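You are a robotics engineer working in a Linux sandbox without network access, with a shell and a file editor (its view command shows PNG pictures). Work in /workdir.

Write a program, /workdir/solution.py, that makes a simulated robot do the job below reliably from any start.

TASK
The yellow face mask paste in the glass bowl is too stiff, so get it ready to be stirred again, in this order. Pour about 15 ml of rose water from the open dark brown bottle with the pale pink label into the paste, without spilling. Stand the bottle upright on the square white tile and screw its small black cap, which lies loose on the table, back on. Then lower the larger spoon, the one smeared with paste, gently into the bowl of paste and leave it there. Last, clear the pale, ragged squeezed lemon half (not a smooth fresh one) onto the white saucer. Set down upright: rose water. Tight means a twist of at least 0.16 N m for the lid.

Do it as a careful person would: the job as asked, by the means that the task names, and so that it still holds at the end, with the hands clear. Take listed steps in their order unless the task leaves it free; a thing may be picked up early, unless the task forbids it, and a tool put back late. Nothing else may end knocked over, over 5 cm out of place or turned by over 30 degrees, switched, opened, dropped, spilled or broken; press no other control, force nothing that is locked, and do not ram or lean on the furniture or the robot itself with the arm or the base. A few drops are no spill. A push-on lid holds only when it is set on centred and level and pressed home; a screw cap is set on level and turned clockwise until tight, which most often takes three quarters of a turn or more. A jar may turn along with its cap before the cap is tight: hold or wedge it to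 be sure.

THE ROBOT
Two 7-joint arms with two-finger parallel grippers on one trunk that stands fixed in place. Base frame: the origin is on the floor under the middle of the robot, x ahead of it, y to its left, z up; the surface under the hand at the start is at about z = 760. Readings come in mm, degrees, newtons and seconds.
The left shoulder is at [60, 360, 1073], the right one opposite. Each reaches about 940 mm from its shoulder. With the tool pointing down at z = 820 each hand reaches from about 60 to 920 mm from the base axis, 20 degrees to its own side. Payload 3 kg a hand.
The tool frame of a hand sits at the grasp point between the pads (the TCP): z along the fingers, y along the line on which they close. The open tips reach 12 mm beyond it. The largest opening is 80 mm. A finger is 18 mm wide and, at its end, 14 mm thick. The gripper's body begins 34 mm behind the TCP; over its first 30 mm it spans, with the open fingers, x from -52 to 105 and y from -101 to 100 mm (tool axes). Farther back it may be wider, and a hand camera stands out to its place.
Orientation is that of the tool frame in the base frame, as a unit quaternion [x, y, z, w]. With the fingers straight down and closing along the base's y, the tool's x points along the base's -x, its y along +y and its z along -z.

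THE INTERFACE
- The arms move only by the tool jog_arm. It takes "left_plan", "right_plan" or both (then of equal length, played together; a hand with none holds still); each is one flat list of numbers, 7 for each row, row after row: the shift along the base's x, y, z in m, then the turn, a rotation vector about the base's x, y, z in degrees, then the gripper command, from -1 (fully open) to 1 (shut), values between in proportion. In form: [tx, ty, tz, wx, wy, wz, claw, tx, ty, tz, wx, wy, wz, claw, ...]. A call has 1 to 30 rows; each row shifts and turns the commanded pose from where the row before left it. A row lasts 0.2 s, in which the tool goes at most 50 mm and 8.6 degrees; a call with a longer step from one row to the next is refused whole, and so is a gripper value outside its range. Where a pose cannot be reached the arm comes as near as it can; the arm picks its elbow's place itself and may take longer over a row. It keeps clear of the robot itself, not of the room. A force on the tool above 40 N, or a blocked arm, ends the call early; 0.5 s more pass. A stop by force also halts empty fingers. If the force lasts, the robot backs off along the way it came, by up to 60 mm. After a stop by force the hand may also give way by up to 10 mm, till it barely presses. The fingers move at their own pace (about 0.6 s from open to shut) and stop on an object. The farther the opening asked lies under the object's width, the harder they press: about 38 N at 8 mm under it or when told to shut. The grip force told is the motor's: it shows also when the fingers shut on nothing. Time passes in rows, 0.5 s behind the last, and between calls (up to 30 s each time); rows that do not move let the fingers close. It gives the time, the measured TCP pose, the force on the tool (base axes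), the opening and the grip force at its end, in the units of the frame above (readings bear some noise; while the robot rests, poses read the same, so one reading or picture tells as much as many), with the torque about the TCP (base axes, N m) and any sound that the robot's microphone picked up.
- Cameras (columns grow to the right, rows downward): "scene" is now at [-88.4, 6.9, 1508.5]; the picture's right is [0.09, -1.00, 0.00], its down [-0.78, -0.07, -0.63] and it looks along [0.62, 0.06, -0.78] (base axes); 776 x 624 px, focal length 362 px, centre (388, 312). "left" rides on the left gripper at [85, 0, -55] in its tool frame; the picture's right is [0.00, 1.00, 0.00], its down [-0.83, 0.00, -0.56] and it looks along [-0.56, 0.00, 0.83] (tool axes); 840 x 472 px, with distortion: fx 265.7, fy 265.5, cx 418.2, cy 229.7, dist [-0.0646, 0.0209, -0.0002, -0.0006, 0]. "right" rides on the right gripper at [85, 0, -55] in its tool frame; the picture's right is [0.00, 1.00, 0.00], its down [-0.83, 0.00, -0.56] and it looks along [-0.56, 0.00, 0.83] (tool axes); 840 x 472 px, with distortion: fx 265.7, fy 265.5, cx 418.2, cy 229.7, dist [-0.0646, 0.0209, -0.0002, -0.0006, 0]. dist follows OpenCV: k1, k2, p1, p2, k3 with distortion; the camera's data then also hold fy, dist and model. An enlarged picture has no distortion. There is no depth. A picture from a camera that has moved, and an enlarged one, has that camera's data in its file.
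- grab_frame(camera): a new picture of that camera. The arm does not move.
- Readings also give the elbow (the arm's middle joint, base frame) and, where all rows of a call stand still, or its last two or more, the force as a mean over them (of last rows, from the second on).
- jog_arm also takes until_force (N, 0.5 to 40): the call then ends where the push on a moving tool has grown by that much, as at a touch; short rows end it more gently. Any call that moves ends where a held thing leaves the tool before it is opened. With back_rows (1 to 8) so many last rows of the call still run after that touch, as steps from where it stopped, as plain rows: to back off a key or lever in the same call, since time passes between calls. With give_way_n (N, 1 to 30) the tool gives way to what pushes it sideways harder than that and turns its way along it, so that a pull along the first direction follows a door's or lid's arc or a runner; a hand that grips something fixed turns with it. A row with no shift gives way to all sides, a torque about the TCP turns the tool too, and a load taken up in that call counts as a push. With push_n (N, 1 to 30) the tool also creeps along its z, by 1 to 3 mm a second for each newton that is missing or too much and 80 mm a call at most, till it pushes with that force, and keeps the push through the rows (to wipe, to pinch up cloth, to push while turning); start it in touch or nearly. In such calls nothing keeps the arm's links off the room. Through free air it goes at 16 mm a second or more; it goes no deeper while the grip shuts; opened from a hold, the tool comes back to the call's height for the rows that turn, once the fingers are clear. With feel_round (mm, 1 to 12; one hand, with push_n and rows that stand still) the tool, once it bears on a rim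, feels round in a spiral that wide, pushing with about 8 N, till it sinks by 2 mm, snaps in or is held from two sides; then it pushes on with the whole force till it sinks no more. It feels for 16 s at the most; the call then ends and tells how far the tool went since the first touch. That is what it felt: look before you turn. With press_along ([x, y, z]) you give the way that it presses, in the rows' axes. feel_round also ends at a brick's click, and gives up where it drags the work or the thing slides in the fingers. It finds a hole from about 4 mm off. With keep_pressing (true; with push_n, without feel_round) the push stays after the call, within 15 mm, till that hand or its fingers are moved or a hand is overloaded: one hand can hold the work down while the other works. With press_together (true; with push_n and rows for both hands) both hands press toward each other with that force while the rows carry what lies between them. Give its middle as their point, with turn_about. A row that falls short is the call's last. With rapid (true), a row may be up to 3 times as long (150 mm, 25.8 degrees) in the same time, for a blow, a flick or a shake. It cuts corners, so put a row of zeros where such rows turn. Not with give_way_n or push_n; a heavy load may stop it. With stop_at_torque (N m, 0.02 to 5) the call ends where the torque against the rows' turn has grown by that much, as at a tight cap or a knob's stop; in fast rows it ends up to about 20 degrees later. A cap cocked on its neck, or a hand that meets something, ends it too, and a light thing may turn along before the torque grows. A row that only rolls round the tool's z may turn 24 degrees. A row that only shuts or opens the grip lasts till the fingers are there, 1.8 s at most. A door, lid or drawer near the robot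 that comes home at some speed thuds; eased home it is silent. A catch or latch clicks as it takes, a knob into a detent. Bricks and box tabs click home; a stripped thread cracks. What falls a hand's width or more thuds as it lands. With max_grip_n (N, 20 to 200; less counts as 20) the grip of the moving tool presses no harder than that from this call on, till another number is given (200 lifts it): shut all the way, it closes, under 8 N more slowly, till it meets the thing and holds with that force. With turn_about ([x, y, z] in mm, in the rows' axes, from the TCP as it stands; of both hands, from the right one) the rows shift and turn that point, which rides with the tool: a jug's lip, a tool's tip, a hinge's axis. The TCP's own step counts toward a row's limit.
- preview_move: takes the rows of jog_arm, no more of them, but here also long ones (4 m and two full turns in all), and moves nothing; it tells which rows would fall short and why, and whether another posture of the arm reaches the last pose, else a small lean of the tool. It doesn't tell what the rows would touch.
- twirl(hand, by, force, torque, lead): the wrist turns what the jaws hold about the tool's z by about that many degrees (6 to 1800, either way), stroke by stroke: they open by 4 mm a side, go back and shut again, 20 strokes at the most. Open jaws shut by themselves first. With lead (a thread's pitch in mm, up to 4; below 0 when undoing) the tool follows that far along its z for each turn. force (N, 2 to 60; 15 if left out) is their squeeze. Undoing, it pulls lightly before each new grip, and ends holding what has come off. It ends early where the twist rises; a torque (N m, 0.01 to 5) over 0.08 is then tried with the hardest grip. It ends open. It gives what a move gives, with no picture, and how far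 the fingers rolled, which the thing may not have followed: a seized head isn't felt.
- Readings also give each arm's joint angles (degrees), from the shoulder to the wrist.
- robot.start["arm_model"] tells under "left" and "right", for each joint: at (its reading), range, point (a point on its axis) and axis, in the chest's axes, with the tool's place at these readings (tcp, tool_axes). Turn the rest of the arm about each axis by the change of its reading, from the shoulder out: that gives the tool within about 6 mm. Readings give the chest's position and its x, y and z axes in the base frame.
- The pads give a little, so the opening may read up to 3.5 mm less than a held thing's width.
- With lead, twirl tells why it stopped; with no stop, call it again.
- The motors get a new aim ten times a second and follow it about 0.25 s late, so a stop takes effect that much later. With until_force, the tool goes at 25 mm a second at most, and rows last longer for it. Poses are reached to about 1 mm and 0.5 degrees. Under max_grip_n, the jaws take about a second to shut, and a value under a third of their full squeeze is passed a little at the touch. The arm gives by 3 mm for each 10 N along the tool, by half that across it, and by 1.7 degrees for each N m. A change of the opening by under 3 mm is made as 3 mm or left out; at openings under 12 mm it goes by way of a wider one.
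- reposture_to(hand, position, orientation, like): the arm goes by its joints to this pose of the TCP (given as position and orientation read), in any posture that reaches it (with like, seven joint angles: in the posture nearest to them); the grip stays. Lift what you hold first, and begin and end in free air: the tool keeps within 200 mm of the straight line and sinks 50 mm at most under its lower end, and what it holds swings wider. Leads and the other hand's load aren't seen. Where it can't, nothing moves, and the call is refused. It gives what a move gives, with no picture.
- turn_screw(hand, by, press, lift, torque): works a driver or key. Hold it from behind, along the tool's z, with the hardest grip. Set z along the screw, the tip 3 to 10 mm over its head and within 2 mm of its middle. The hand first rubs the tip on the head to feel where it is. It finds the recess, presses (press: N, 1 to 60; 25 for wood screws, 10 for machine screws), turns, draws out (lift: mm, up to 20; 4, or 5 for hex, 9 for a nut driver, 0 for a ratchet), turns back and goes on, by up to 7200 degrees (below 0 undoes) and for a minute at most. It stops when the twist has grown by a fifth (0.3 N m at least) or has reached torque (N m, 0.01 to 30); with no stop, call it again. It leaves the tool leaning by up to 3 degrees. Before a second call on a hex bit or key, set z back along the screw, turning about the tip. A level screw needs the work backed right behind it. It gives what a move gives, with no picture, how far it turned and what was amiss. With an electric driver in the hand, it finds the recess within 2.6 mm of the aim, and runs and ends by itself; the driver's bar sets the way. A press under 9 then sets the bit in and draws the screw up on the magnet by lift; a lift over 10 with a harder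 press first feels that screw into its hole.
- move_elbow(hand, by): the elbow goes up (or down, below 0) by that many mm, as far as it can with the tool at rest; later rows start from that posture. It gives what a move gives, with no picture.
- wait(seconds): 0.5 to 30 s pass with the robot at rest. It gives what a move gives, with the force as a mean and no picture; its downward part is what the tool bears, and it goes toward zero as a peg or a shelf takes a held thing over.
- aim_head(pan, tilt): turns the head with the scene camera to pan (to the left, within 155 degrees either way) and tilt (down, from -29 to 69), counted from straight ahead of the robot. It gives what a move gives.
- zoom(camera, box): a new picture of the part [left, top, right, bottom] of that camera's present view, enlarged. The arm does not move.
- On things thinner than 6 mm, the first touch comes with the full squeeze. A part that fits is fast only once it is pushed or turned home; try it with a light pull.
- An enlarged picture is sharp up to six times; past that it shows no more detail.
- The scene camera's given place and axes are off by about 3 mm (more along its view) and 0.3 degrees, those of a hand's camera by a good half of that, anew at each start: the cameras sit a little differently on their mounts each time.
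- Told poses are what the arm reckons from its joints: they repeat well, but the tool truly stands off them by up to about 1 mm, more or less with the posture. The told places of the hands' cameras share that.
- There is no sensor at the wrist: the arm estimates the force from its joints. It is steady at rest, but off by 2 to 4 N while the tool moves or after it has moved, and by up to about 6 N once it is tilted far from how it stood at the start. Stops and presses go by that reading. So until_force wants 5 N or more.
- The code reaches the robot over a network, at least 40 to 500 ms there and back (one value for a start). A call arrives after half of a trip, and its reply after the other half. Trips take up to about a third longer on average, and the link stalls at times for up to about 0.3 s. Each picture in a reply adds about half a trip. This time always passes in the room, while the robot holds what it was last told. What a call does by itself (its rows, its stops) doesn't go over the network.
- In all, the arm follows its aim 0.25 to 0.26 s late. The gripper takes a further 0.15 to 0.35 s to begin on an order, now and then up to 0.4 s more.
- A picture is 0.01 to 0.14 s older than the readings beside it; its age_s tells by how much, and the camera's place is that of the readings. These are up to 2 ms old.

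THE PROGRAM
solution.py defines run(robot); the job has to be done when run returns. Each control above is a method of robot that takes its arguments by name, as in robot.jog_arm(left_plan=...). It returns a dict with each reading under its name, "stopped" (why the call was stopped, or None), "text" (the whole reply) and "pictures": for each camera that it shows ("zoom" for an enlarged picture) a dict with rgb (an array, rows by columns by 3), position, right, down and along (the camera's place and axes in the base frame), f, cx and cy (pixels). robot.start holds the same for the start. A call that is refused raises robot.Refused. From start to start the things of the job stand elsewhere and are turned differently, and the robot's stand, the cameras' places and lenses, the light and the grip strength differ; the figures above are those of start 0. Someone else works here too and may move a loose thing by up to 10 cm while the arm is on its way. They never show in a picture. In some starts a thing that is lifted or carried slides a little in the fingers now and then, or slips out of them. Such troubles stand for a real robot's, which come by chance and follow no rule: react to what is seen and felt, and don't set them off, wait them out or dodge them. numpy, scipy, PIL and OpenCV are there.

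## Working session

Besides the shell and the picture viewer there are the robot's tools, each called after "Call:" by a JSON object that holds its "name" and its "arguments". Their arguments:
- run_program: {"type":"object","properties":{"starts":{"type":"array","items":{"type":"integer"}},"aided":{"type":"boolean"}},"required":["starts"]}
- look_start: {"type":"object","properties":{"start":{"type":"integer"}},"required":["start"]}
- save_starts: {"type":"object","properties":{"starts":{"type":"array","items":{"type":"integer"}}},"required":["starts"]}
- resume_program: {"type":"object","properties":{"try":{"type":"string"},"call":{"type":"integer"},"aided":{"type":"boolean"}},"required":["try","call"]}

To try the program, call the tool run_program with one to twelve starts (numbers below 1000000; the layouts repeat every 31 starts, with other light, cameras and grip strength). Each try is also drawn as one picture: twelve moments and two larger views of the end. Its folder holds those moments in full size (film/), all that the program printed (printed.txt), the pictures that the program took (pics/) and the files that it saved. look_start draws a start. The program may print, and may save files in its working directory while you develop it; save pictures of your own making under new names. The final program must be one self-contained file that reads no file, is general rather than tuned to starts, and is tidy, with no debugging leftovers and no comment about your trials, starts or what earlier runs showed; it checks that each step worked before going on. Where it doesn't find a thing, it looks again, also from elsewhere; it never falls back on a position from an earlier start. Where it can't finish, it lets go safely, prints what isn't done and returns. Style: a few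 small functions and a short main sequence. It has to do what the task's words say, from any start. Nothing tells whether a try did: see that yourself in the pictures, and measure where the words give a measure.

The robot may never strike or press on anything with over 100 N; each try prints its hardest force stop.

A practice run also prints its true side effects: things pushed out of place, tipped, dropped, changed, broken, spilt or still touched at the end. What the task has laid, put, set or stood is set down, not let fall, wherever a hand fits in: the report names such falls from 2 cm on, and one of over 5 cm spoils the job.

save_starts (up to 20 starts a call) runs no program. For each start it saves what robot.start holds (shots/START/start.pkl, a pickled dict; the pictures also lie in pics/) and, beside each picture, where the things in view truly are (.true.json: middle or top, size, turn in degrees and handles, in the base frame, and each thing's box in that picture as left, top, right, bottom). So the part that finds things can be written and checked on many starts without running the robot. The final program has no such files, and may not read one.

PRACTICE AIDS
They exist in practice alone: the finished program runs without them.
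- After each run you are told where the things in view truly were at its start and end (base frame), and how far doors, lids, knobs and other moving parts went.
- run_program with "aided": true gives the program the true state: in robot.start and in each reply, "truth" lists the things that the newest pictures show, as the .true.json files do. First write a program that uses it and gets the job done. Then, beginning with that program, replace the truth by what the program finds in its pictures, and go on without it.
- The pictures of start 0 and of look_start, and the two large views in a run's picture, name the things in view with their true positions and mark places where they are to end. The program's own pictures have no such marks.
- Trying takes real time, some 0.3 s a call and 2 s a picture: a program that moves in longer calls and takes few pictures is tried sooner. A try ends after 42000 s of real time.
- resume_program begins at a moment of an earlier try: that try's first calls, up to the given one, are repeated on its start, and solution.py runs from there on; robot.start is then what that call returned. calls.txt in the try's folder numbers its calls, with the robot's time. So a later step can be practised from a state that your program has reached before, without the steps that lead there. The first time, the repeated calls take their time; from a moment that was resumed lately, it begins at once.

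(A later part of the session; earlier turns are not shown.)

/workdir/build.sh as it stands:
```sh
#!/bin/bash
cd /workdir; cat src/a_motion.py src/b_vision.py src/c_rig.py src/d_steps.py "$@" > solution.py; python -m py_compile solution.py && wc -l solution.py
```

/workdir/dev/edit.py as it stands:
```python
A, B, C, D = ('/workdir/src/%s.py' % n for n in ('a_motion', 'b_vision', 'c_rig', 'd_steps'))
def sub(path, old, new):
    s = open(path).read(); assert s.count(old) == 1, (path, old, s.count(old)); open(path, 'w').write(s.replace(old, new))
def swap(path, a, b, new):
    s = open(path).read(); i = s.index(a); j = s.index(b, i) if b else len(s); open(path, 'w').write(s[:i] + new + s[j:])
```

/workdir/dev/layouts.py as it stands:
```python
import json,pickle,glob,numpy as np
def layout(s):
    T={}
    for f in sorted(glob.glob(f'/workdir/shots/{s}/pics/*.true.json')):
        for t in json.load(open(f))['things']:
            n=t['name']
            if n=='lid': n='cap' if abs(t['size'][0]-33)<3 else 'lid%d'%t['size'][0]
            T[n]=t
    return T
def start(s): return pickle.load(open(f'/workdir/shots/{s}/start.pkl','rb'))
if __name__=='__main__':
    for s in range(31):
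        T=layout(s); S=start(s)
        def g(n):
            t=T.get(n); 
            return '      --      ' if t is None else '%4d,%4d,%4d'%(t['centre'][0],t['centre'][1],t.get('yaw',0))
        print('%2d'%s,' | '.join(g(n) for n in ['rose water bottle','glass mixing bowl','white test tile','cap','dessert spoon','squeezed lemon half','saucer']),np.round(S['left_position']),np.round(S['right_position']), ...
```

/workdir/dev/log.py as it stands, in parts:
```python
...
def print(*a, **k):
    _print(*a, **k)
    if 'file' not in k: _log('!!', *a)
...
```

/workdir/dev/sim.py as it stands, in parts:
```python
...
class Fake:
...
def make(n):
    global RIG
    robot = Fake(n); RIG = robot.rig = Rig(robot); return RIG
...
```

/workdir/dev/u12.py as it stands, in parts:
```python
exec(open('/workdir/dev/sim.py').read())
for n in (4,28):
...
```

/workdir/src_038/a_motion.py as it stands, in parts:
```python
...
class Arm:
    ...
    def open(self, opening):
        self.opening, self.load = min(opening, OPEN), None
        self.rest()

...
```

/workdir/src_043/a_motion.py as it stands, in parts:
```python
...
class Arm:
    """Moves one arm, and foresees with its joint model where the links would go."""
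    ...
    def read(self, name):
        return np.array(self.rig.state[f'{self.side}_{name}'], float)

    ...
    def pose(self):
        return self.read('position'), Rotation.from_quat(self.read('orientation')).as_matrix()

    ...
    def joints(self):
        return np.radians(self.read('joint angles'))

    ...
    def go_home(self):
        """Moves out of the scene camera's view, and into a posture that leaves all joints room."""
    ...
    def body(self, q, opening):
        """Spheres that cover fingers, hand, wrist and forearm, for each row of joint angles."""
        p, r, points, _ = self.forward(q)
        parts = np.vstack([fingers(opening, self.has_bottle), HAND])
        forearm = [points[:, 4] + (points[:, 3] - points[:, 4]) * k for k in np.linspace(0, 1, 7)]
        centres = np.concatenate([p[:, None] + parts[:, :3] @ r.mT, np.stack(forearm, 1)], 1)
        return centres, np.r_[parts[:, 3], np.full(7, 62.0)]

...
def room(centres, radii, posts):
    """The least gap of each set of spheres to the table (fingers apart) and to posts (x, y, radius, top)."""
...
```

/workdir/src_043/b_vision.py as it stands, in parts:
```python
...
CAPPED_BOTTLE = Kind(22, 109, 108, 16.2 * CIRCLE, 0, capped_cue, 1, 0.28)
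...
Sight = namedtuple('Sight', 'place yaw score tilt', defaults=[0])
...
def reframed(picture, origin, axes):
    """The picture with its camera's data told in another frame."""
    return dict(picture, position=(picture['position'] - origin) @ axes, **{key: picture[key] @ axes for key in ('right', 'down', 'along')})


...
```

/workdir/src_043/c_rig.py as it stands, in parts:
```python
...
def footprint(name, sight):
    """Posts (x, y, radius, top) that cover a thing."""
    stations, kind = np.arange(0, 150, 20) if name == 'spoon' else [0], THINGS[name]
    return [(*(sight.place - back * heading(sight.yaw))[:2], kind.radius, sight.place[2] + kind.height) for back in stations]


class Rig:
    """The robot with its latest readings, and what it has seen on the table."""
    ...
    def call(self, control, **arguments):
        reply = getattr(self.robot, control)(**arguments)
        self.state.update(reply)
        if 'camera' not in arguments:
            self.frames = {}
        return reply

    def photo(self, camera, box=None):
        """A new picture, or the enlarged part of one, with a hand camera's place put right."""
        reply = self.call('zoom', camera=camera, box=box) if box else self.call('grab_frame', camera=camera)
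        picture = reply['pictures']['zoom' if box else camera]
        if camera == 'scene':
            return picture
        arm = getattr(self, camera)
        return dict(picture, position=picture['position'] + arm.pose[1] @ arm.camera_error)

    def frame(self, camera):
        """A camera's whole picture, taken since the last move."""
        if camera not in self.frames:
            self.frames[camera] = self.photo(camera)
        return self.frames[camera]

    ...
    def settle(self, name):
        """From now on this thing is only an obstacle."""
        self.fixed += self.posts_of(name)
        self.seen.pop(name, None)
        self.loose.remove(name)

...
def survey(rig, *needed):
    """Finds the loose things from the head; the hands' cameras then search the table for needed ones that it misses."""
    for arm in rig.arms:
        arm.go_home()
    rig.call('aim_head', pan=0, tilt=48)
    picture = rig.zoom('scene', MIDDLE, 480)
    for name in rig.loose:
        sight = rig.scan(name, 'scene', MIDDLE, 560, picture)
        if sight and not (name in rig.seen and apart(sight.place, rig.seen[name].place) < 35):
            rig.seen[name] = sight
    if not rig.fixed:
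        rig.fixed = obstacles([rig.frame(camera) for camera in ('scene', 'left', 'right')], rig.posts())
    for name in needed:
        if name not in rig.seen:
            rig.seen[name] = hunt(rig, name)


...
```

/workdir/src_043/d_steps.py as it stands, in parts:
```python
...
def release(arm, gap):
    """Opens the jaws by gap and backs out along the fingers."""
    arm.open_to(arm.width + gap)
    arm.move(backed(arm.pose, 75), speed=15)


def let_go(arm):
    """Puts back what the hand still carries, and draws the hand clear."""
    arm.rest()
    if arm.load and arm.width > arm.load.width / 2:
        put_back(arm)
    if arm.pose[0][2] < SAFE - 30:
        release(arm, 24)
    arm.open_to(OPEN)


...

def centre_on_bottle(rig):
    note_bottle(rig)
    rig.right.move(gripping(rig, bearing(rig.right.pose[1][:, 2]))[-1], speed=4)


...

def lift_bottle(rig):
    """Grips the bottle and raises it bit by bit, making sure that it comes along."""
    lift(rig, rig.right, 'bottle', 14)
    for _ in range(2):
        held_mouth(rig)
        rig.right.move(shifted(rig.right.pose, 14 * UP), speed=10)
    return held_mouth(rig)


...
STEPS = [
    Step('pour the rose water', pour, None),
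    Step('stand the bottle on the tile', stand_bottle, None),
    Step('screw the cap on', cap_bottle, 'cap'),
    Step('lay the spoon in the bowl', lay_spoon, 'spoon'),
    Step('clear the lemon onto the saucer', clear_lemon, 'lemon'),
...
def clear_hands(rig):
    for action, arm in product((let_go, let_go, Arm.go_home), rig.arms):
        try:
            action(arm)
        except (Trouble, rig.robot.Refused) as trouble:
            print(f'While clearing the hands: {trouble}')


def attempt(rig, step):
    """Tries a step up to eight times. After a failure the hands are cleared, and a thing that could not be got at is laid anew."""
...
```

Call:
{"name": "resume_program", "arguments": {"try": "045_start1057", "call": 365}}

```text
start 1057: the program ran to its end; ended at 747 s after 29 calls; force stops 0; side effects: none; picture: runs/047_start1057/film.png
truly, at the start (base frame, mm): rose water bottle middle [373.0, -97.0, 811.0], turned -30.0 degrees; glass mixing bowl middle [771.0, -71.0, 784.0], turned -132.0 degrees; white test tile middle [519.0, -190.0, 763.0], turned 81.0 degrees; dessert spoon middle [396.0, 273.0, 767.0], turned -35.0 degrees; squeezed lemon half middle [568.0, 125.0, 775.0]; saucer middle [765.0, 193.0, 770.0], turned -170.0 degrees; fresh lemon half middle [735.0, -355.0, 774.0]; teaspoon middle [435.0, -435.0, 767.0], turned 98.0 degrees; lid middle [390.0, 10.0, 770.0], turned 90.0 degrees; fresh lemon half middle [756.0, -445.0, 773.0]; lid middle [305.0, -455.0, 841.0], turned 110.0 degrees; lemon juicer middle [560.0, -550.0, 797.0], turned 120.0 degrees; lid middle [425.0, -585.0, 829.0], turned 130.0 degrees; cornflour tub middle [305.0, -455.0, 801.0], turned 110.0 degrees; dial middle [415.0, 485.0, 808.0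], turned to 0.0 degrees (shut 0.0, open 355.0); empty glass bowl middle [575.0, 475.0, 784.0], turned 90.0 degrees
truly, at the end (base frame, mm): glass mixing bowl middle [771.0, -71.0, 784.0], turned -132.0 degrees; white test tile middle [519.0, -190.0, 763.0], turned 81.0 degrees; dessert spoon middle [315.0, 267.0, 767.0], turned -32.0 degrees; squeezed lemon half middle [568.0, 125.0, 775.0]; saucer middle [765.0, 193.0, 770.0], turned -170.0 degrees; dial middle [415.0, 485.0, 808.0], turned to 0.0 degrees (shut 0.0, open 355.0); kitchen timer middle [415.0, 485.0, 777.0], turned 70.0 degrees; empty glass bowl middle [575.0, 475.0, 784.0], turned 90.0 degrees; lid middle [565.0, 600.0, 842.0], turned 90.0 degrees; kitchen scale middle [365.0, 635.0, 769.0], turned 90.0 degrees; small glass jar middle [565.0, 600.0, 803.0], turned 90.0 degrees; kitchen scale tare button middle [451.0, 690.0, 779.0], slid to -0.0 (shut 0.0, open 2.0)
truly, parts that move: dial turns from 0 (shut) to 355 (open) degrees: 0 at the start, 0 to 0 on the way, 0 at the end; kitchen scale tare button slides from 0 (shut) to 2 (open) mm: -0 at the start, -0 to -0 on the way, -0 at the end
 922.] None []
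right 1 asked [0. 0. 0.] went [-0.  1. -0.] now [347. 307. 922.] None []
left 1 asked [0. 0. 0.] went [0. 0. 0.] now [ 320.  660. 1150.] None []
left 11 asked [  80. -220.  -30.] went [  79. -214.  -29.] now [ 399.  446. 1121.] None ['left hand out of reach, approached as far as the arm can: row 8 (row 8: the arm would meet the other arm; short by 7.0 mm and 0.0 degrees)']
While clearing the hands: the left hand fell short of its aim
right 2 asked [ 0.  0. 38.] went [0. 0. 4.] now [348. 307. 926.] None ['right hand out of reach, approached as far as the arm can: row 1 (row 1: the arm would meet the other arm; short by 15.0 mm and 0.0 degrees)']
While clearing the hands: the right hand fell short of its aim
left 1 asked [0. 0. 0.] went [ 0. -0.  0.] now [ 398.  447. 1121.] None []
left 1 asked [0. 0. 0.] went [0. 0. 0.] now [ 398.  447. 1121.] None []
right 1 asked [0. 0. 0.] went [0. 0. 0.] now [347. 307. 926.] None []
right 1 asked [0. 0. 0.] went [ 0. -0.  0.] now [347. 307. 926.] None []
right 5 asked [-11.   7.  74.] went [0. 0. 0.] now [347. 307. 926.] None ['right hand out of reach, approached as far as the arm can: row 1 (row 1: the arm would meet the other arm; short by 15.0 mm and 0.0 degrees)']
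While clearing the hands: the right hand fell short of its aim
left 1 asked [0. 0. 0.] went [0. 0. 0.] now [ 398.  447. 1121.] None []
left 1 asked [0. 0. 0.] went [0. 0. 0.] now [ 398.  447. 1121.] None []
right 1 asked [0. 0. 0.] went [0. 0. 0.] now [347. 307. 926.] None []
right 1 asked [0. 0. 0.] went [0. 0. 0.] now [347. 307. 926.] None []
right 5 asked [-11.   7.  74.] went [ 0. -0.  0.] now [347. 307. 926.] None ['right hand out of reach, approached as far as the arm can: row 1 (row 1: the arm would meet the other arm; short by 15.0 mm and 0.0 degrees)']
While clearing the hands: the right hand fell short of its aim
left 1 asked [0. 0. 0.] went [0. 0. 0.] now [ 398.  447. 1121.] None []
left 6 asked [ 2. -7. -1.] went [0. 0. 0.] now [ 398.  447. 1121.] None ['left hand out of reach, approached as far as the arm can: row 3 (row 3: the arm would meet the other arm; short by 7.0 mm and 0.0 degrees)']
While clearing the hands: the left hand fell short of its aim
right 1 asked [ 0.  0. 34.] went [ 0. -0.  0.] now [347. 307. 926.] None ['right hand out of reach, approached as far as the arm can: row 1 (row 1: the arm would meet the other arm; short by 34.0 mm and 0.0 degrees)']
While clearing the hands: the right hand fell short of its aim
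```

```bash
cd /workdir && ./build.sh && head -16 runs/047_start1057/printed.txt | cut -c1-250
```

```text
1321 solution.py
left 1 asked [0. 0. 0.] went [-0. -0.  0.] now [ 320.  660. 1150.] None []
left 1 asked [0. 0. 0.] went [0. 0. 0.] now [ 320.  660. 1150.] None []
right 1 asked [0. 0. 0.] went [ 0.  0. -0.] now [369. 294. 787.] None []
right 1 asked [0. 0. 0.] went [0. 0. 0.] now [369. 294. 788.] None []
right 5 asked [-10.   8.  74.] went [-11.   5.  60.] now [358. 299. 848.] None []
While clearing the hands: the right hand fell short of its aim
left 1 asked [0. 0. 0.] went [-0.  0.  0.] now [ 320.  660. 1150.] None []
left 1 asked [0. 0. 0.] went [ 0. -0.  0.] now [ 320.  660. 1150.] None []
right 1 asked [0. 0. 0.] went [0. 0. 0.] now [358. 300. 848.] None []
right 1 asked [0. 0. 0.] went [0. 0. 0.] now [358. 300. 848.] None []
right 5 asked [-11.   7.  74.] went [-11.   6.  74.] now [348. 306. 922.] None []
right 1 asked [0. 0. 0.] went [-0.  1. -0.] now [347. 307. 922.] None []
left 1 asked [0. 0. 0.] went [0. 0. 0.] now [ 320.  660. 1150.] None []
left 11 asked [  80. -220.  -30.] went [  79. -214.  -29.] now [ 399.  446. 1121.] None ['left hand out of reach, approached as far as the arm can: row 8 (row 8: the arm would meet the other arm; short by 7.0 mm and 0.0 degrees)']
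While clearing the hands: the left hand fell short of its aim
right 2 asked [ 0.  0. 38.] went [0. 0. 4.] now [348. 307. 926.] None ['right hand out of reach, approached as far as the arm can: row 1 (row 1: the arm would meet the other arm; short by 15.0 mm and 0.0 degrees)']
```

```bash
cd /workdir && cat dev/sim.py; cat dev/f.sh; nproc; (timeout 500 python dev/u9.py 045 2>&1 | tail -14)
```

```text
"""Offline kinematic stand-in: runs the steps with true places, to check the planning on all layouts."""
import sys, time; sys.path.insert(0, '/workdir/dev')
from layouts import layout, start
for f in ('a_motion', 'b_vision', 'c_rig', 'd_steps'):
    exec(compile(open(f'/workdir/src/{f}.py').read(), f'/workdir/src/{f}.py', 'exec'))
np.set_printoptions(precision=1, suppress=True, linewidth=200)
mounting_error = lambda p: np.zeros(3)
def world(n, rng=None):
    T = layout(n); c = np.array(T['squeezed lemon half']['centre'][:2]) - (178, 115)
    W = {k: [at(T[v]['centre'], TABLE), T[v].get('yaw', 0)] for k, v in dict(bottle='rose water bottle', bowl='glass mixing bowl', tile='white test tile', spoon='dessert spoon', lemon='squeezed lemon half', saucer='saucer').items()}
    W['cap'] = [at(c, TABLE), 0]; W['spoon'][0] += 61 * heading(W['spoon'][1]); W['empty bowl'] = [at(c + (185, 465), TABLE), 0]
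    clutter = [(c[0] + x, c[1] + y, r, 760 + h) for x, y, r, h in [(45, -445, 15, 14), (-85, -465, 56, 96), (35, -595, 32, 86), (-80, -585, 45, 105), (170, -560, 74, 85), (345, -365, 40, 45), (210, -570, 42, 57), (25, 475, 41, 55), (175, 590, 44, 95)]]
    return W, clutter
class Refused(Exception): pass
class Fake:
    Refused = Refused
    def __init__(s, n):
        s.start = start(n); s.rig = None; s.t = 0; s.W, s.clutter = world(n); s.held = {}; s.depth = 50; s.log = []
    def jog_arm(s, **kw):
        out = {'stopped': None, 'text': ''}
        for side in ('left', 'right'):
            if side + '_plan' not in kw: continue
            a = getattr(s.rig, side); rows = np.reshape(kw[side + '_plan'], (-1, 7)); assert len(rows) <= 30
            p, R = a.pose; q = a.joints[None]; p0, R0 = a.forward(q)[:2]; dp = p - p0[0]; dR = R0[0].T @ R
            for r in rows:
                assert np.linalg.norm(r[:3]) <= 0.05 and np.linalg.norm(r[3:6]) <= 8.6
                p = p + 1000 * r[:3]; R = spin(r[3:6], 1) @ R
                q, miss = a.solve(q, (p - dp)[None], (R @ dR.T)[None]); s.t += 0.2
            if miss[0] > 1:
                p1, R1 = a.forward(q)[:2]; p, R = p1[0] + dp, R1[0] @ dR
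            w = (1 - rows[-1, 6]) * 40
            if w < 1:
                if side not in s.held:
                    d = {k: apart(v[0] - (96 * heading(v[1]) if k == 'spoon' else 0), p) for k, v in s.W.items() if k in ('bottle', 'cap', 'spoon', 'lemon') and not (k == 'bottle' and side == 'left' and p[2] > 850) and not (k == 'cap' and side == 'right' and 0)}
                    k = min(d, key=d.get); s.held[side] = k, (s.W[k][0] - p) @ R, heading(s.W[k][1]) @ R
                k, rel, h = s.held[side]; s.W[k] = [p + R @ rel, bearing(R @ h)]; w = dict(bottle=42, cap=32, spoon=9, lemon=41)[k]
            else: s.held.pop(side, None)
            out.update({side + '_position': p, side + '_orientation': Rotation.from_matrix(R).as_quat(), side + '_joint angles': np.degrees(q[0]), side + '_width': w})
        s.t += 0.8; out['t'] = s.t
        return out
    def preview_move(s, **kw): return {'text': ''}
    def wait(s, **kw): return {}
    def aim_head(s, **kw): return {}
    def reposture_to(s, hand, position, orientation, like):
        a = getattr(s.rig, hand); q = np.radians(like)[None]; R = Rotation.from_quat(orientation).as_matrix()
        for _ in range(10): q, miss = a.solve(q, np.array(position)[None], R[None])
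        s.log.append('REPOSTURE ' + hand)
        return {hand + '_joint angles': np.degrees(q[0]), hand + '_position': position, hand + '_orientation': orientation, 'stopped': None, 'text': ''}
def _inspect(self, name, camera, place):
    p, yaw = self.robot.W[name]; p = p + (camera == 'scene') * np.array(eval(__import__('os').environ.get('ERR', '0,0,0')))
    return Sight(at(p, self.floors[name]), yaw, 0.9) if apart(p, place) < 25 else Sight(place, 0, 0)
Rig.inspect = _inspect
Rig.scan = lambda self, name, camera, centre, reach, picture=None: _inspect(self, name, camera, self.robot.W[name][0])
Rig.zoom = Rig.frame = Rig.photo = lambda self, *a, **k: {'rgb': 0}
search = lambda *a: Sight(0, 0, 1)
reframed = lambda *a: None
obstacles = lambda pictures, known: list(RIG.robot.clutter)
_choose = Rig.choose
def _ch(self, options, posts, opening, *a, **k):
    t = time.process_time(); who = sys._getframe(1).f_code.co_qualname.replace('.<locals>', '')
    try: o = _choose(self, options, posts, opening, *a, **k)
    except Trouble:
        self.robot.log.append(f'{who}:NONE'); raise
    r = o.arm.foresee([o.route], posts, opening)[0][0]
    self.robot.log.append('%s:%s%.2f' % (who, o.arm.side[0], r)); self.robot.cpu = max(getattr(self.robot, 'cpu', 0), time.process_time() - t); self.robot.last = o
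    return o
Rig.choose = _ch
def make(n):
    global RIG
    robot = Fake(n); RIG = robot.rig = Rig(robot); return RIG
def why(arm, route, posts, opening):
    q = arm.joints[None]; p, r = arm.forward(q)[:2]
    others, their = arm.other.body(arm.other.joints[None], arm.other.width); worst = (9,)
    for i, pose in enumerate(arm.way(route[0]) + route[1:]):
        shift = pose[0] - p; turn = Rotation.from_matrix(pose[1] @ r.mT).as_rotvec()
        count = int(max(np.linalg.norm(shift) / 50, np.linalg.norm(turn) / 0.25)) + 1
        for _ in range(count):
            p, r = p + shift / count, Rotation.from_rotvec(turn / count).as_matrix() @ r
            q, miss = arm.solve(q, p, r); c, rad = arm.body(q, opening)
            free = np.minimum(q - arm.limits[:, 0], arm.limits[:, 1] - q)[0]
            pad = rad + 20 * (rad > 40); gaps = np.linalg.norm(c[:, :, None] - others, axis=3) - pad - pad[:, None]
            terms = {'j%d' % (free.argmin() + 1): np.degrees(free.min()) / 20, 'stretch': np.degrees(q[0, 3] - 0.7) / 20, 'miss': 1.5 - miss[0] / 2, 'room': room(c, rad, posts)[0] / 20, 'other': gaps.min() / 10}
            k = min(terms, key=terms.get)
            if terms[k] < worst[0]: worst = (round(float(terms[k]), 2), k, i - 4, np.degrees(q[0]).round(), p[0].round())
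        if worst[0] < -0.3: break
    return worst
def find_ring(rig, guess, radii, cue=0):
    return at(rig.robot.W['bottle'][0], guess[2]) if len(radii) == 2 else np.array(guess, float)
def press_cap(rig, mouth, top):
    rig.left.move(shifted(rig.left.pose, -12 * UP)); return True
def liquid_depth(picture): return RIG.robot.depth
_tb = tilt_bottle
def tilt_bottle(rig, mouth, angle):
    _tb(rig, mouth, angle); o = rig.robot.last; rig.robot.log.append('yaw%.0f/c%.1f' % (bearing(o.route[0][1][:, 2]), o.cost)); rig.robot.depth = (angle - 56.9) * 2.6
def stroke_(rig, start, angle, f=stroke):
    f(rig, start, angle); rig.robot.W['cap'][0] = rig.robot.W['bottle'][0] + 90 * UP; return 0.3
stroke = stroke_
Rig.confirm = lambda *a: None
sed -E 's/reach.plan/R/g; s/lemon_laying/LL/g; s/cap_bottle/CB/g; s/REPOSTURE (left|right) //g; s/yaw[-0-9]+\/c[0-9.]+ //g; s/[A-Za-z_]+:[lr]0\.[5-9][0-9] //g; s/there is no free way for the hand/BLOCKED/' | uniq -c | cut -c6-200
2
1050 51.3 (m9.0) 9.2[w10.1 l-0.1] (m12.8) 13.2[w13.8 l-0.1] | tile 12.9 ml 15.0
1051 56.0 (m9.0) 8.0[w7.6 l-0.1] (m13.5) 12.3[w12.4 l0.0] | tile 13.2 ml 15.4
1052 51.4 (m9.0) 11.2[w12.9 l0.4] (m11.6) 11.3[w14.2 l0.8] (m12.5) 14.1[w16.8 l0.7] | tile 14.1 ml 16.4
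1053 57.6 (m9.0) 7.8[w10.9 l0.6] (m13.6) 14.4[w16.3 l0.3] | tile 14.5 ml 16.9
1054 50.3 (m9.0) 10.1[w12.1 l0.6] (m12.2) 14.8[w14.7 l-0.0] | tile 14.4 ml 16.8
1055 57.6 (m9.0) 7.4[w9.1 l0.5] (m13.9) 13.8[w14.4 l0.2] | tile 13.6 ml 15.8
1056 53.3 (m9.0) 11.3[w12.9 l0.4] (m11.5) 13.9[w15.8 l0.4] | tile 13.8 ml 16.1
1057 58.6 | tile -0.3 ml -0.3
1058 61.1 (m9.0) 8.9[w10.9 l0.4] (m13.0) 13.5[w15.5 l0.3] | tile 13.5 ml 15.7
1059 58.8 (m9.0) 7.0[w7.2 l0.1] (m14.1) 13.9[w14.8 l0.2] | tile 14.1 ml 16.4
1060 50.9 (m9.0) 10.3[w12.6 l0.6] (m12.1) 14.5[w14.4 l-0.0] | tile 14.1 ml 16.4
1061 62.0 (m9.0) 10.9[w10.3 l-0.1] (m11.8) 12.8[w13.4 l0.1] | tile 12.4 ml 14.4
```

```bash
cd /workdir && cat > dev/s14.py <<'E'
exec(open('/workdir/dev/sim.py').read())
import copy
probing = [False]; found = []
_jog = Fake.jog_arm
def gap(rig):
    a, r = rig.left.body(rig.left.joints[None], rig.left.width); b, _ = rig.right.body(rig.right.joints[None], rig.right.width)
    pad = r + 20 * (r > 40)
    return (np.linalg.norm(a[0][:, None] - b[0], axis=2) - pad - pad[:, None]).min()
def jog(s, **kw):
    if not probing[0]: return _jog(s, **kw)
    key = [k for k in kw if k.endswith('_plan')][0]; arm = getattr(s.rig, key[:-5])
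    for row in np.reshape(kw[key], (-1, 7)):
        out = _jog(s, **{key: row}); s.rig.state.update(out); s.gaps.append((gap(s.rig), key[0]))
        if not arm.load and arm.opening > 70:
            c, r = arm.body(arm.joints[None], arm.width)
            s.rooms.append((room(c, r, s.clutter + [p for k, (q, y) in s.W.items() for p in footprint(k, Sight(q, y, 1))])[0], key[0]))
    return out
Fake.jog_arm = jog
_move = Arm.move
def move(self, *route, **kw):
    global RIG, print
    _move(self, *route, **kw)
    names = []; f = sys._getframe(1)
    while f: names.append(f.f_code.co_name); f = f.f_back
    if probing[0] or names[0] in ('lift_bottle', 'centre_on_bottle') or 'go_home' in names: return
    probing[0] = True; keep = RIG; start_ = keep.robot.start; keep.robot.start = None; pics = keep.state.pop('pictures', None)
    RIG = copy.deepcopy(keep); keep.robot.start = start_; RIG.robot.gaps = []; RIG.robot.rooms = [(99, '')]; msgs = []; g0 = gap(RIG); RIG.robot.log = []
    import builtins; print = lambda m: msgs.append(m[26:])
    try: clear_hands(RIG)
    finally: print = builtins.print
    g, rm = min(RIG.robot.gaps), min(RIG.robot.rooms)
    if g[0] < min(0, g0 - 3) or msgs or rm[0] < 0:
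        found.append('%s g%.0f->%.0f%s room%.0f%s %s' % ('<'.join(n for n in names[:names.index('attempt')]), g0, *g, *rm, msgs or ''))
    RIG = keep; probing[0] = False
Arm.move = move
for n in map(int, sys.argv[1].split(',')):
    rig = make(n); rig.robot.depth = 62; found.clear()
    for s in STEPS: attempt(rig, s)
    print(n, *found, sep='\n    ', flush=True)
E
export OMP_NUM_THREADS=1 OPENBLAS_NUM_THREADS=1; time (timeout 500 python dev/s14.py 3 & timeout 500 python dev/s14.py 0; wait)
```

```text
0
    approach<reach<reach_bottle<hold_bottle<cap_bottle g658->658l room39r ['the right hand fell short of its aim', 'the right hand fell short of its aim']
    reach<reach_bottle<hold_bottle<cap_bottle g635->635l room5r ['the right hand fell short of its aim']
    go<approach<reach<pick<take_cap<cap_bottle g251->231r room37r ['the right hand fell short of its aim']
    approach<reach<pick<take_cap<cap_bottle g222->218l room37r ['the right hand fell short of its aim']
    reach<pick<take_cap<cap_bottle g186->181l room8l ['the right hand fell short of its aim']
    lift<pick<take_cap<cap_bottle g191->188l room37r ['the right hand fell short of its aim']
    go<cap_bottle g77->72l room37r ['the right hand fell short of its aim']
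    cap_bottle g11->-3l room37r ['the right hand fell short of its aim']
    set_cap_on<cap_bottle g16->-2l room37r ['the right hand fell short of its aim']
    set_cap_on<cap_bottle g16->-2l room37r ['the right hand fell short of its aim']
    press_cap<set_cap_on<cap_bottle g21->-3l room37r ['the right hand fell short of its aim']
    stroke<stroke_<cap_bottle g16->13l room37r ['the right hand fell short of its aim']
    stroke<stroke_<cap_bottle g15->12l room37r ['the right hand fell short of its aim']
    release<cap_bottle g52->52l room37r ['the right hand fell short of its aim']
    release<cap_bottle g104->92r room37r ['the right hand fell short of its aim', 'the right hand fell short of its aim']
3
    cap_bottle g10->-6l room42r 
    set_cap_on<cap_bottle g14->-5l room42r 
    set_cap_on<cap_bottle g15->-6l room42r 
    press_cap<set_cap_on<cap_bottle g20->-6l room42r 
    go<approach<reach<pick<lay_spoon g202->-28l room99 
    reach<pick<lay_spoon g252->-26r room69r 
    lift<pick<lay_spoon g220->-25r room69r 
    go<approach<lay_spoon g650->-25r room69r 
    lay_spoon g618->-25r room69r 
    lay_spoon g621->-25r room69r 
real	0m31.499s
user	1m0.524s
sys	0m1.750s
```

```bash
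cd /workdir && python - <<'E'
exec(open('dev/edit.py').read())
sub(C, '''    def photo(self, camera, box=None):''', '''    def homing_order(self):
        """The arm that reaches farther across leaves first, or the other would box it in."""
        return sorted(self.arms, key=lambda arm: arm.sign * arm.pose[0][1])

    def photo(self, camera, box=None):''')
sub(C, '''    for arm in rig.arms:
        arm.go_home()
    rig.call('aim_head\'''', '''    for arm in rig.homing_order():
        arm.go_home()
    rig.call('aim_head\'''')
sub(D, "product((let_go, let_go, Arm.go_home), rig.arms):", "product((let_go, let_go, Arm.go_home), rig.homing_order()):")
sub(D, "        release(arm, 24)\n", "        release(arm, 0 if arm.opening else 24)\n")
E
./build.sh; export OMP_NUM_THREADS=1 OPENBLAS_NUM_THREADS=1; (timeout 570 python dev/s14.py 0,1,2,3,4,5,6,7,8,9,10,11,12,13,14,15 > /tmp/a.txt 2>&1 & timeout 570 python dev/s14.py 16,17,18,19,20,21,22,23,24,25,26,27,28,29,30 > /tmp/b.txt 2>&1; wait); cat /tmp/a.txt /tmp/b.txt | sed -E "s/'the (r|l)[a-z]+ hand fell short of its aim'/\1short/g" | awk '/^[0-9]/{print; next} /g[-0-9]+->-[0-9][0-9]|room-/{print}' | cut -c1-150 | head -150
```

```text
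1325 solution.py
0
1
    cap_bottle g6->-16l room48r 
    set_cap_on<cap_bottle g10->-16l room48r 
    set_cap_on<cap_bottle g11->-16l room48r 
    press_cap<set_cap_on<cap_bottle g20->-16l room48r 
2
3
4
5
6
7
8
9
10
    cap_bottle g5->-13l room24r 
    set_cap_on<cap_bottle g10->-12l room24r 
    set_cap_on<cap_bottle g11->-12l room24r 
    press_cap<set_cap_on<cap_bottle g19->-13l room24r 
11
12
13
14
15
16
17
18
    cap_bottle g14->-11l room41r 
    set_cap_on<cap_bottle g16->-11l room41r 
    set_cap_on<cap_bottle g17->-11l room41r 
    press_cap<set_cap_on<cap_bottle g20->-11l room41r 
19
    cap_bottle g11->-15l room32r 
    set_cap_on<cap_bottle g15->-15l room32r 
    set_cap_on<cap_bottle g16->-15l room32r 
    press_cap<set_cap_on<cap_bottle g19->-15l room32r 
20
21
22
23
24
25
26
27
28
29
30
```

```bash
cd /workdir && cat > dev/x7.py <<'E'


def run(robot):
    global mounting_error
    real, mounting_error = mounting_error, lambda picture: np.zeros(3)
    for side in ('left', 'right'):
        robot.start['pictures'].update(robot.grab_frame(camera=side)['pictures'])
    rig = Rig(robot)
    rig.right.opening = 40
    clear_hands(rig)
    for arm in rig.arms:
        arm.camera_error = real(reframed(rig.frame(arm.side), *arm.pose))
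    rig.kinds['bottle'] = CAPPED_BOTTLE
    rig.seen['bottle'] = Sight(np.array([518.0, -189, 767]), 0, 1)
    for name in ('cap', 'tile'):
        rig.loose.remove(name)
    survey(rig)
    rig.settle('bottle')
    print([attempt(rig, step) for step in STEPS[3:]])
    clear_hands(rig)
E
./build.sh dev/x7.py
```

```text
1345 solution.py
```

Call:
{"name": "resume_program", "arguments": {"try": "045_start1057", "call": 365}}

```text
start 1057: the program ran to its end; ended at 993 s after 152 calls; force stops 0; side effects: none; picture: runs/048_start1057/film.png
truly, at the start (base frame, mm): rose water bottle middle [373.0, -97.0, 811.0], turned -30.0 degrees; glass mixing bowl middle [771.0, -71.0, 784.0], turned -132.0 degrees; white test tile middle [519.0, -190.0, 763.0], turned 81.0 degrees; dessert spoon middle [396.0, 273.0, 767.0], turned -35.0 degrees; squeezed lemon half middle [568.0, 125.0, 775.0]; saucer middle [765.0, 193.0, 770.0], turned -170.0 degrees; fresh lemon half middle [735.0, -355.0, 774.0]; teaspoon middle [435.0, -435.0, 767.0], turned 98.0 degrees; lid middle [390.0, 10.0, 770.0], turned 90.0 degrees; fresh lemon half middle [756.0, -445.0, 773.0]; lid middle [305.0, -455.0, 841.0], turned 110.0 degrees; lemon juicer middle [560.0, -550.0, 797.0], turned 120.0 degrees; lid middle [425.0, -585.0, 829.0], turned 130.0 degrees; cornflour tub middle [305.0, -455.0, 801.0], turned 110.0 degrees; dial middle [415.0, 485.0, 808.0], turned to 0.0 degrees (shut 0.0, open 355.0); empty glass bowl middle [575.0, 475.0, 784.0], turned 90.0 degrees
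truly, at the end (base frame, mm): rose water bottle middle [518.0, -189.0, 818.0], turned -36.0 degrees; glass mixing bowl middle [771.0, -71.0, 784.0], turned -132.0 degrees; white test tile middle [519.0, -190.0, 763.0], turned 81.0 degrees; dessert spoon middle [771.0, -26.0, 810.0], turned -90.0 degrees; squeezed lemon half middle [768.0, 193.0, 779.0]; saucer middle [765.0, 193.0, 770.0], turned -169.0 degrees; lid middle [305.0, -455.0, 841.0], turned 110.0 degrees; lid middle [310.0, -575.0, 852.0], turned 125.0 degrees; dial middle [415.0, 485.0, 808.0], turned to 0.0 degrees (shut 0.0, open 355.0); lid middle [425.0, -585.0, 829.0], turned 130.0 degrees; cornflour tub middle [305.0, -455.0, 801.0], turned 110.0 degrees; kitchen timer middle [415.0, 485.0, 777.0], turned 70.0 degrees; teaspoon middle [435.0, -435.0, 767.0], turned 98.0 degrees; lid middle [565.0, 600.0, 842.0], turned 90.0 degrees; honey jar middle [310.0, -575.0, 808.0], turned 125.0 degrees; turmeric jar middle [425.0, -585.0, 796.0], turned 130.0 degrees
truly, parts that move: dial turns from 0 (shut) to 355 (open) degrees: 0 at the start, 0 to 0 on the way, 0 at the end; kitchen scale tare button slides from 0 (shut) to 2 (open) mm: -0 at the start, -0 to -0 on the way, -0 at the end
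While clearing the hands: the right hand fell short of its aim
Trying to lay the spoon in the bowl: the right arm has stopped in row 22 (right hand): the held thing left the tool; the commanded pose is now the measured one
[True, True]
```

```bash
cd /workdir && ./build.sh && python dev/unused.py
```

```text
1325 solution.py
longest line 140 over 140: 0 longest function 25
[]
```

View /workdir/runs/048_start1057/film.png

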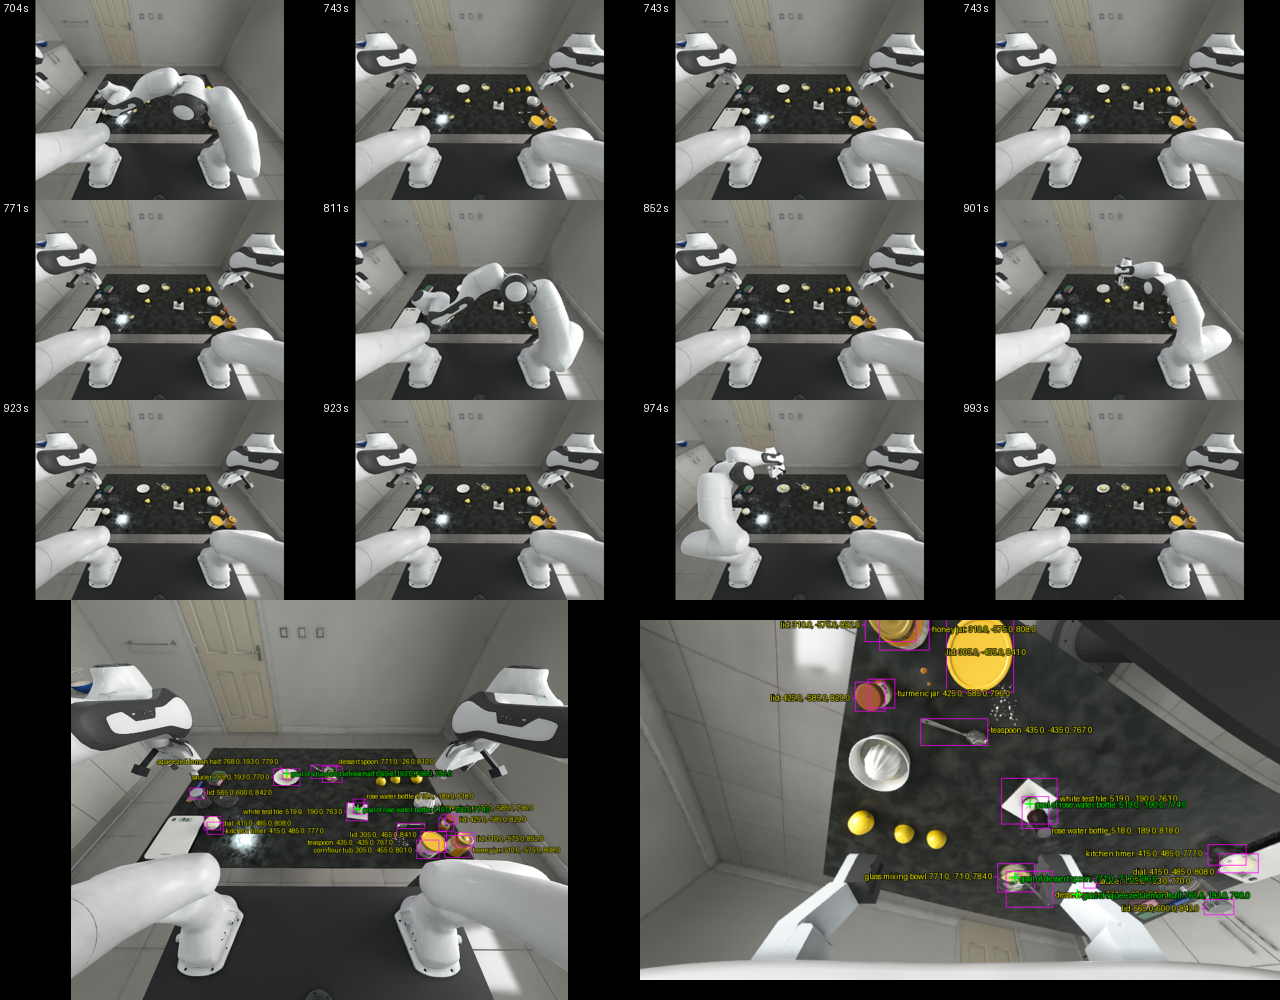

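```bash
cd /workdir && cat dev/mont.py; ls runs/048_start1057/pics/*.png | sed 's/.*pics.//' | tr '\n' ' '; awk '{printf "%s:%s:%s ", $1,$2,substr($4,1,4)}' runs/048_start1057/calls.txt | tail -c 2400
```

```text
import sys,pickle,cv2,numpy as np
def load(f):
    if f.endswith('.pkl'):
        d=pickle.load(open(f,'rb')); return d['pic']['rgb'][:,:,::-1].copy()
    return cv2.imread(f)
def mont(ims,cols,w=776,gamma=1.0,names=None):
    out=[]
    for i,im in enumerate(ims):
        im=cv2.resize(im,(w,int(round(im.shape[0]*w/im.shape[1]))),interpolation=cv2.INTER_AREA if im.shape[1]>w else cv2.INTER_CUBIC)
        if im.ndim==2: im=cv2.cvtColor(im,cv2.COLOR_GRAY2BGR)
        if gamma!=1: im=(255*(im/255.)**gamma).astype(np.uint8)
        if names: cv2.putText(im,names[i],(4,14),0,0.45,(0,255,255),1)
        out.append(im)
    rows=[]
    for i in range(0,len(out),cols):
        r=out[i:i+cols]; h=max(x.shape[0] for x in r)
        r=[np.pad(x,((0,h-x.shape[0]),(0,0),(0,0))) for x in r]
        r+= [np.zeros((h,w,3),np.uint8)]*(cols-len(r))
        rows.append(np.hstack(r))
    return np.vstack(rows)
if __name__=='__main__':
    out,cols,w,g=sys.argv[1],int(sys.argv[2]),int(sys.argv[3]),float(sys.argv[4])
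    fs=sys.argv[5:]
    cv2.imwrite(out,mont([load(f) for f in fs],cols,w,g,[f.split('/')[-1] for f in fs]))
416_left.png 417_right.png 433_left.png 434_right.png 437_scene.png 438_zoom.png 439_zoom.png 440_zoom.png 441_zoom.png 442_zoom.png 443_zoom.png 444_zoom.png 445_zoom.png 446_zoom.png 447_zoom.png 448_zoom.png 449_left.png 450_right.png 452_scene.png 453_zoom.png 454_zoom.png 455_zoom.png 456_zoom.png 457_zoom.png 458_zoom.png 459_zoom.png 460_zoom.png 461_zoom.png 462_zoom.png 467_right.png 468_zoom.png 471_right.png 472_zoom.png 491_scene.png 492_zoom.png 493_zoom.png 494_zoom.png 495_zoom.png 496_zoom.png 497_zoom.png 498_zoom.png 499_zoom.png 503_right.png 504_zoom.png 506_right.png 507_zoom.png 512_right.png 513_zoom.png 520_right.png 521_zoom.png 522_zoom.png 528_scene.png 529_zoom.png 530_zoom.png 531_zoom.png 532_zoom.png 533_zoom.png 534_zoom.png 538_left.png 539_zoom.png 541_left.png 542_zoom.png 548_left.png 549_zoom.png 554_left.png 555_zoom.png 556_zoom.png 358:686.2:zoom 359:689.8:jog_ 360:694.0:prev 361:701.8:jog_ 362:703.4:jog_ 363:703.8:grab 364:704.5:zoom 365:708.9:jog_ 366:709.4:grab 367:710.0:grab 368:711.4:jog_ 369:712.6:jog_ 370:714.8:jog_ 371:716.3:jog_ 372:717.4:jog_ 373:718.6:jog_ 374:719.7:jog_ 375:722.0:jog_ 376:723.5:jog_ 377:724.7:jog_ 378:725.8:jog_ 379:727.2:jog_ 380:733.7:jog_ 381:734.9:jog_ 382:738.0:jog_ 383:738.5:grab 384:740.2:grab 385:742.9:aim_ 386:743.4:grab 387:744.2:zoom 388:746.9:zoom 389:747.9:zoom 390:748.9:zoom 391:749.9:zoom 392:750.8:zoom 393:754.2:zoom 394:758.1:zoom 395:761.7:zoom 396:765.5:zoom 397:766.8:zoom 398:767.6:grab 399:768.3:grab 400:770.2:aim_ 401:770.6:grab 402:771.4:zoom 403:772.2:zoom 404:773.3:zoom 405:774.4:zoom 406:775.3:zoom 407:778.7:zoom 408:782.4:zoom 409:786.4:zoom 410:790.3:zoom 411:791.5:zoom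 412:795.2:jog_ 413:799.5:prev 414:807.3:jog_ 415:810.3:jog_ 416:810.8:grab 417:811.5:zoom 418:815.9:jog_ 419:816.3:grab 420:816.9:zoom 421:819.7:jog_ 422:822.1:jog_ 423:822.8:prev 424:828.2:jog_ 425:829.4:jog_ 426:831.1:jog_ 427:832.3:jog_ 428:833.4:jog_ 429:834.5:jog_ 430:835.7:jog_ 431:836.8:jog_ 432:838.0:jog_ 433:839.1:jog_ 434:843.9:jog_ 435:846.3:repo 436:847.4:jog_ 437:850.6:jog_ 438:852.1:aim_ 439:852.5:grab 440:853.2:zoom 441:854.1:zoom 442:855.1:zoom 443:856.1:zoom 444:857.1:zoom 445:858.0:zoom 446:861.3:zoom 447:862.6:zoom 448:866.2:jog_ 449:871.2:prev 450:878.2:jog_ 451:878.6:grab 452:879.3:zoom 453:883.6:jog_ 454:884.0:grab 455:884.7:zoom 456:887.4:jog_ 457:889.7:jog_ 458:890.4:prev 459:895.3:jog_ 460:895.8:grab 461:896.5:zoom 462:901.0:jog_ 463:903.4:jog_ 464:904.9:jog_ 465:907.0:jog_ 466:909.0:jog_ 467:909.5:grab 468:910.1:zoom 469:910.8:zoom 470:912.5:jog_ 471:917.1:jog_ 472:918.3:jog_ 473:921.4:jog_ 474:922.9:aim_ 475:923.4:grab 476:924.0:zoom 477:924.9:zoom 478:925.8:zoom 479:926.9:zoom 480:927.7:zoom 481:928.6:zoom 482:931.8:prev 483:933.0:prev 484:937.7:jog_ 485:938.1:grab 486:938.8:zoom 487:940.9:jog_ 488:941.4:grab 489:942.1:zoom 490:944.7:jog_ 491:947.5:jog_ 492:949.9:jog_ 493:951.5:prev 494:956.4:jog_ 495:956.9:grab 496:957.5:zoom 497:959.7:jog_ 498:964.0:jog_ 499:965.3:jog_ 500:967.2:jog_ 501:967.7:grab 502:968.3:zoom 503:969.0:zoom 504:970.4:jog_ 505:971.5:jog_ 506:973.7:jog_ 507:975.2:jog_ 508:976.4:jog_ 509:978.3:jog_ 510:979.5:jog_ 511:980.6:jog_ 512:982.8:jog_ 513:984.0:jog_ 514:985.1:jog_ 515:986.3:jog_ 516:987.5:jog_ 517:992.5:jog_ 
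```

```bash
cd /workdir && P=runs/048_start1057/pics; python dev/mont.py m1.png 3 400 0.8 $P/468_zoom.png $P/497_zoom.png $P/504_zoom.png $P/521_zoom.png $P/522_zoom.png $P/530_zoom.png
```

```text
(no output)
```

View /workdir/m1.png

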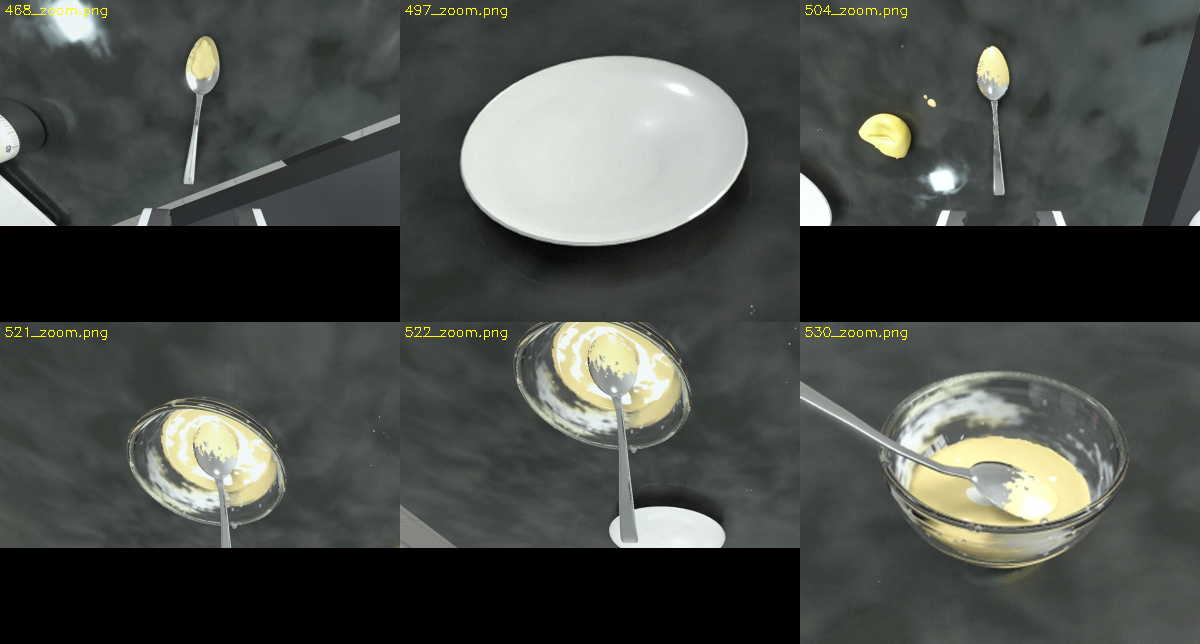

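```bash
cd /workdir && ./build.sh && rm -rf src_049 && cp -r src src_049 && tail -3 solution.py && md5sum solution.py
```

```text
1325 solution.py
        del remaining[0]
    clear_hands(rig)
    print('Not done: ' + '; '.join(step.name for step in remaining) if remaining else 'Done.')
20498971a3d2b48f39b3e483db3fdc16  solution.py
```

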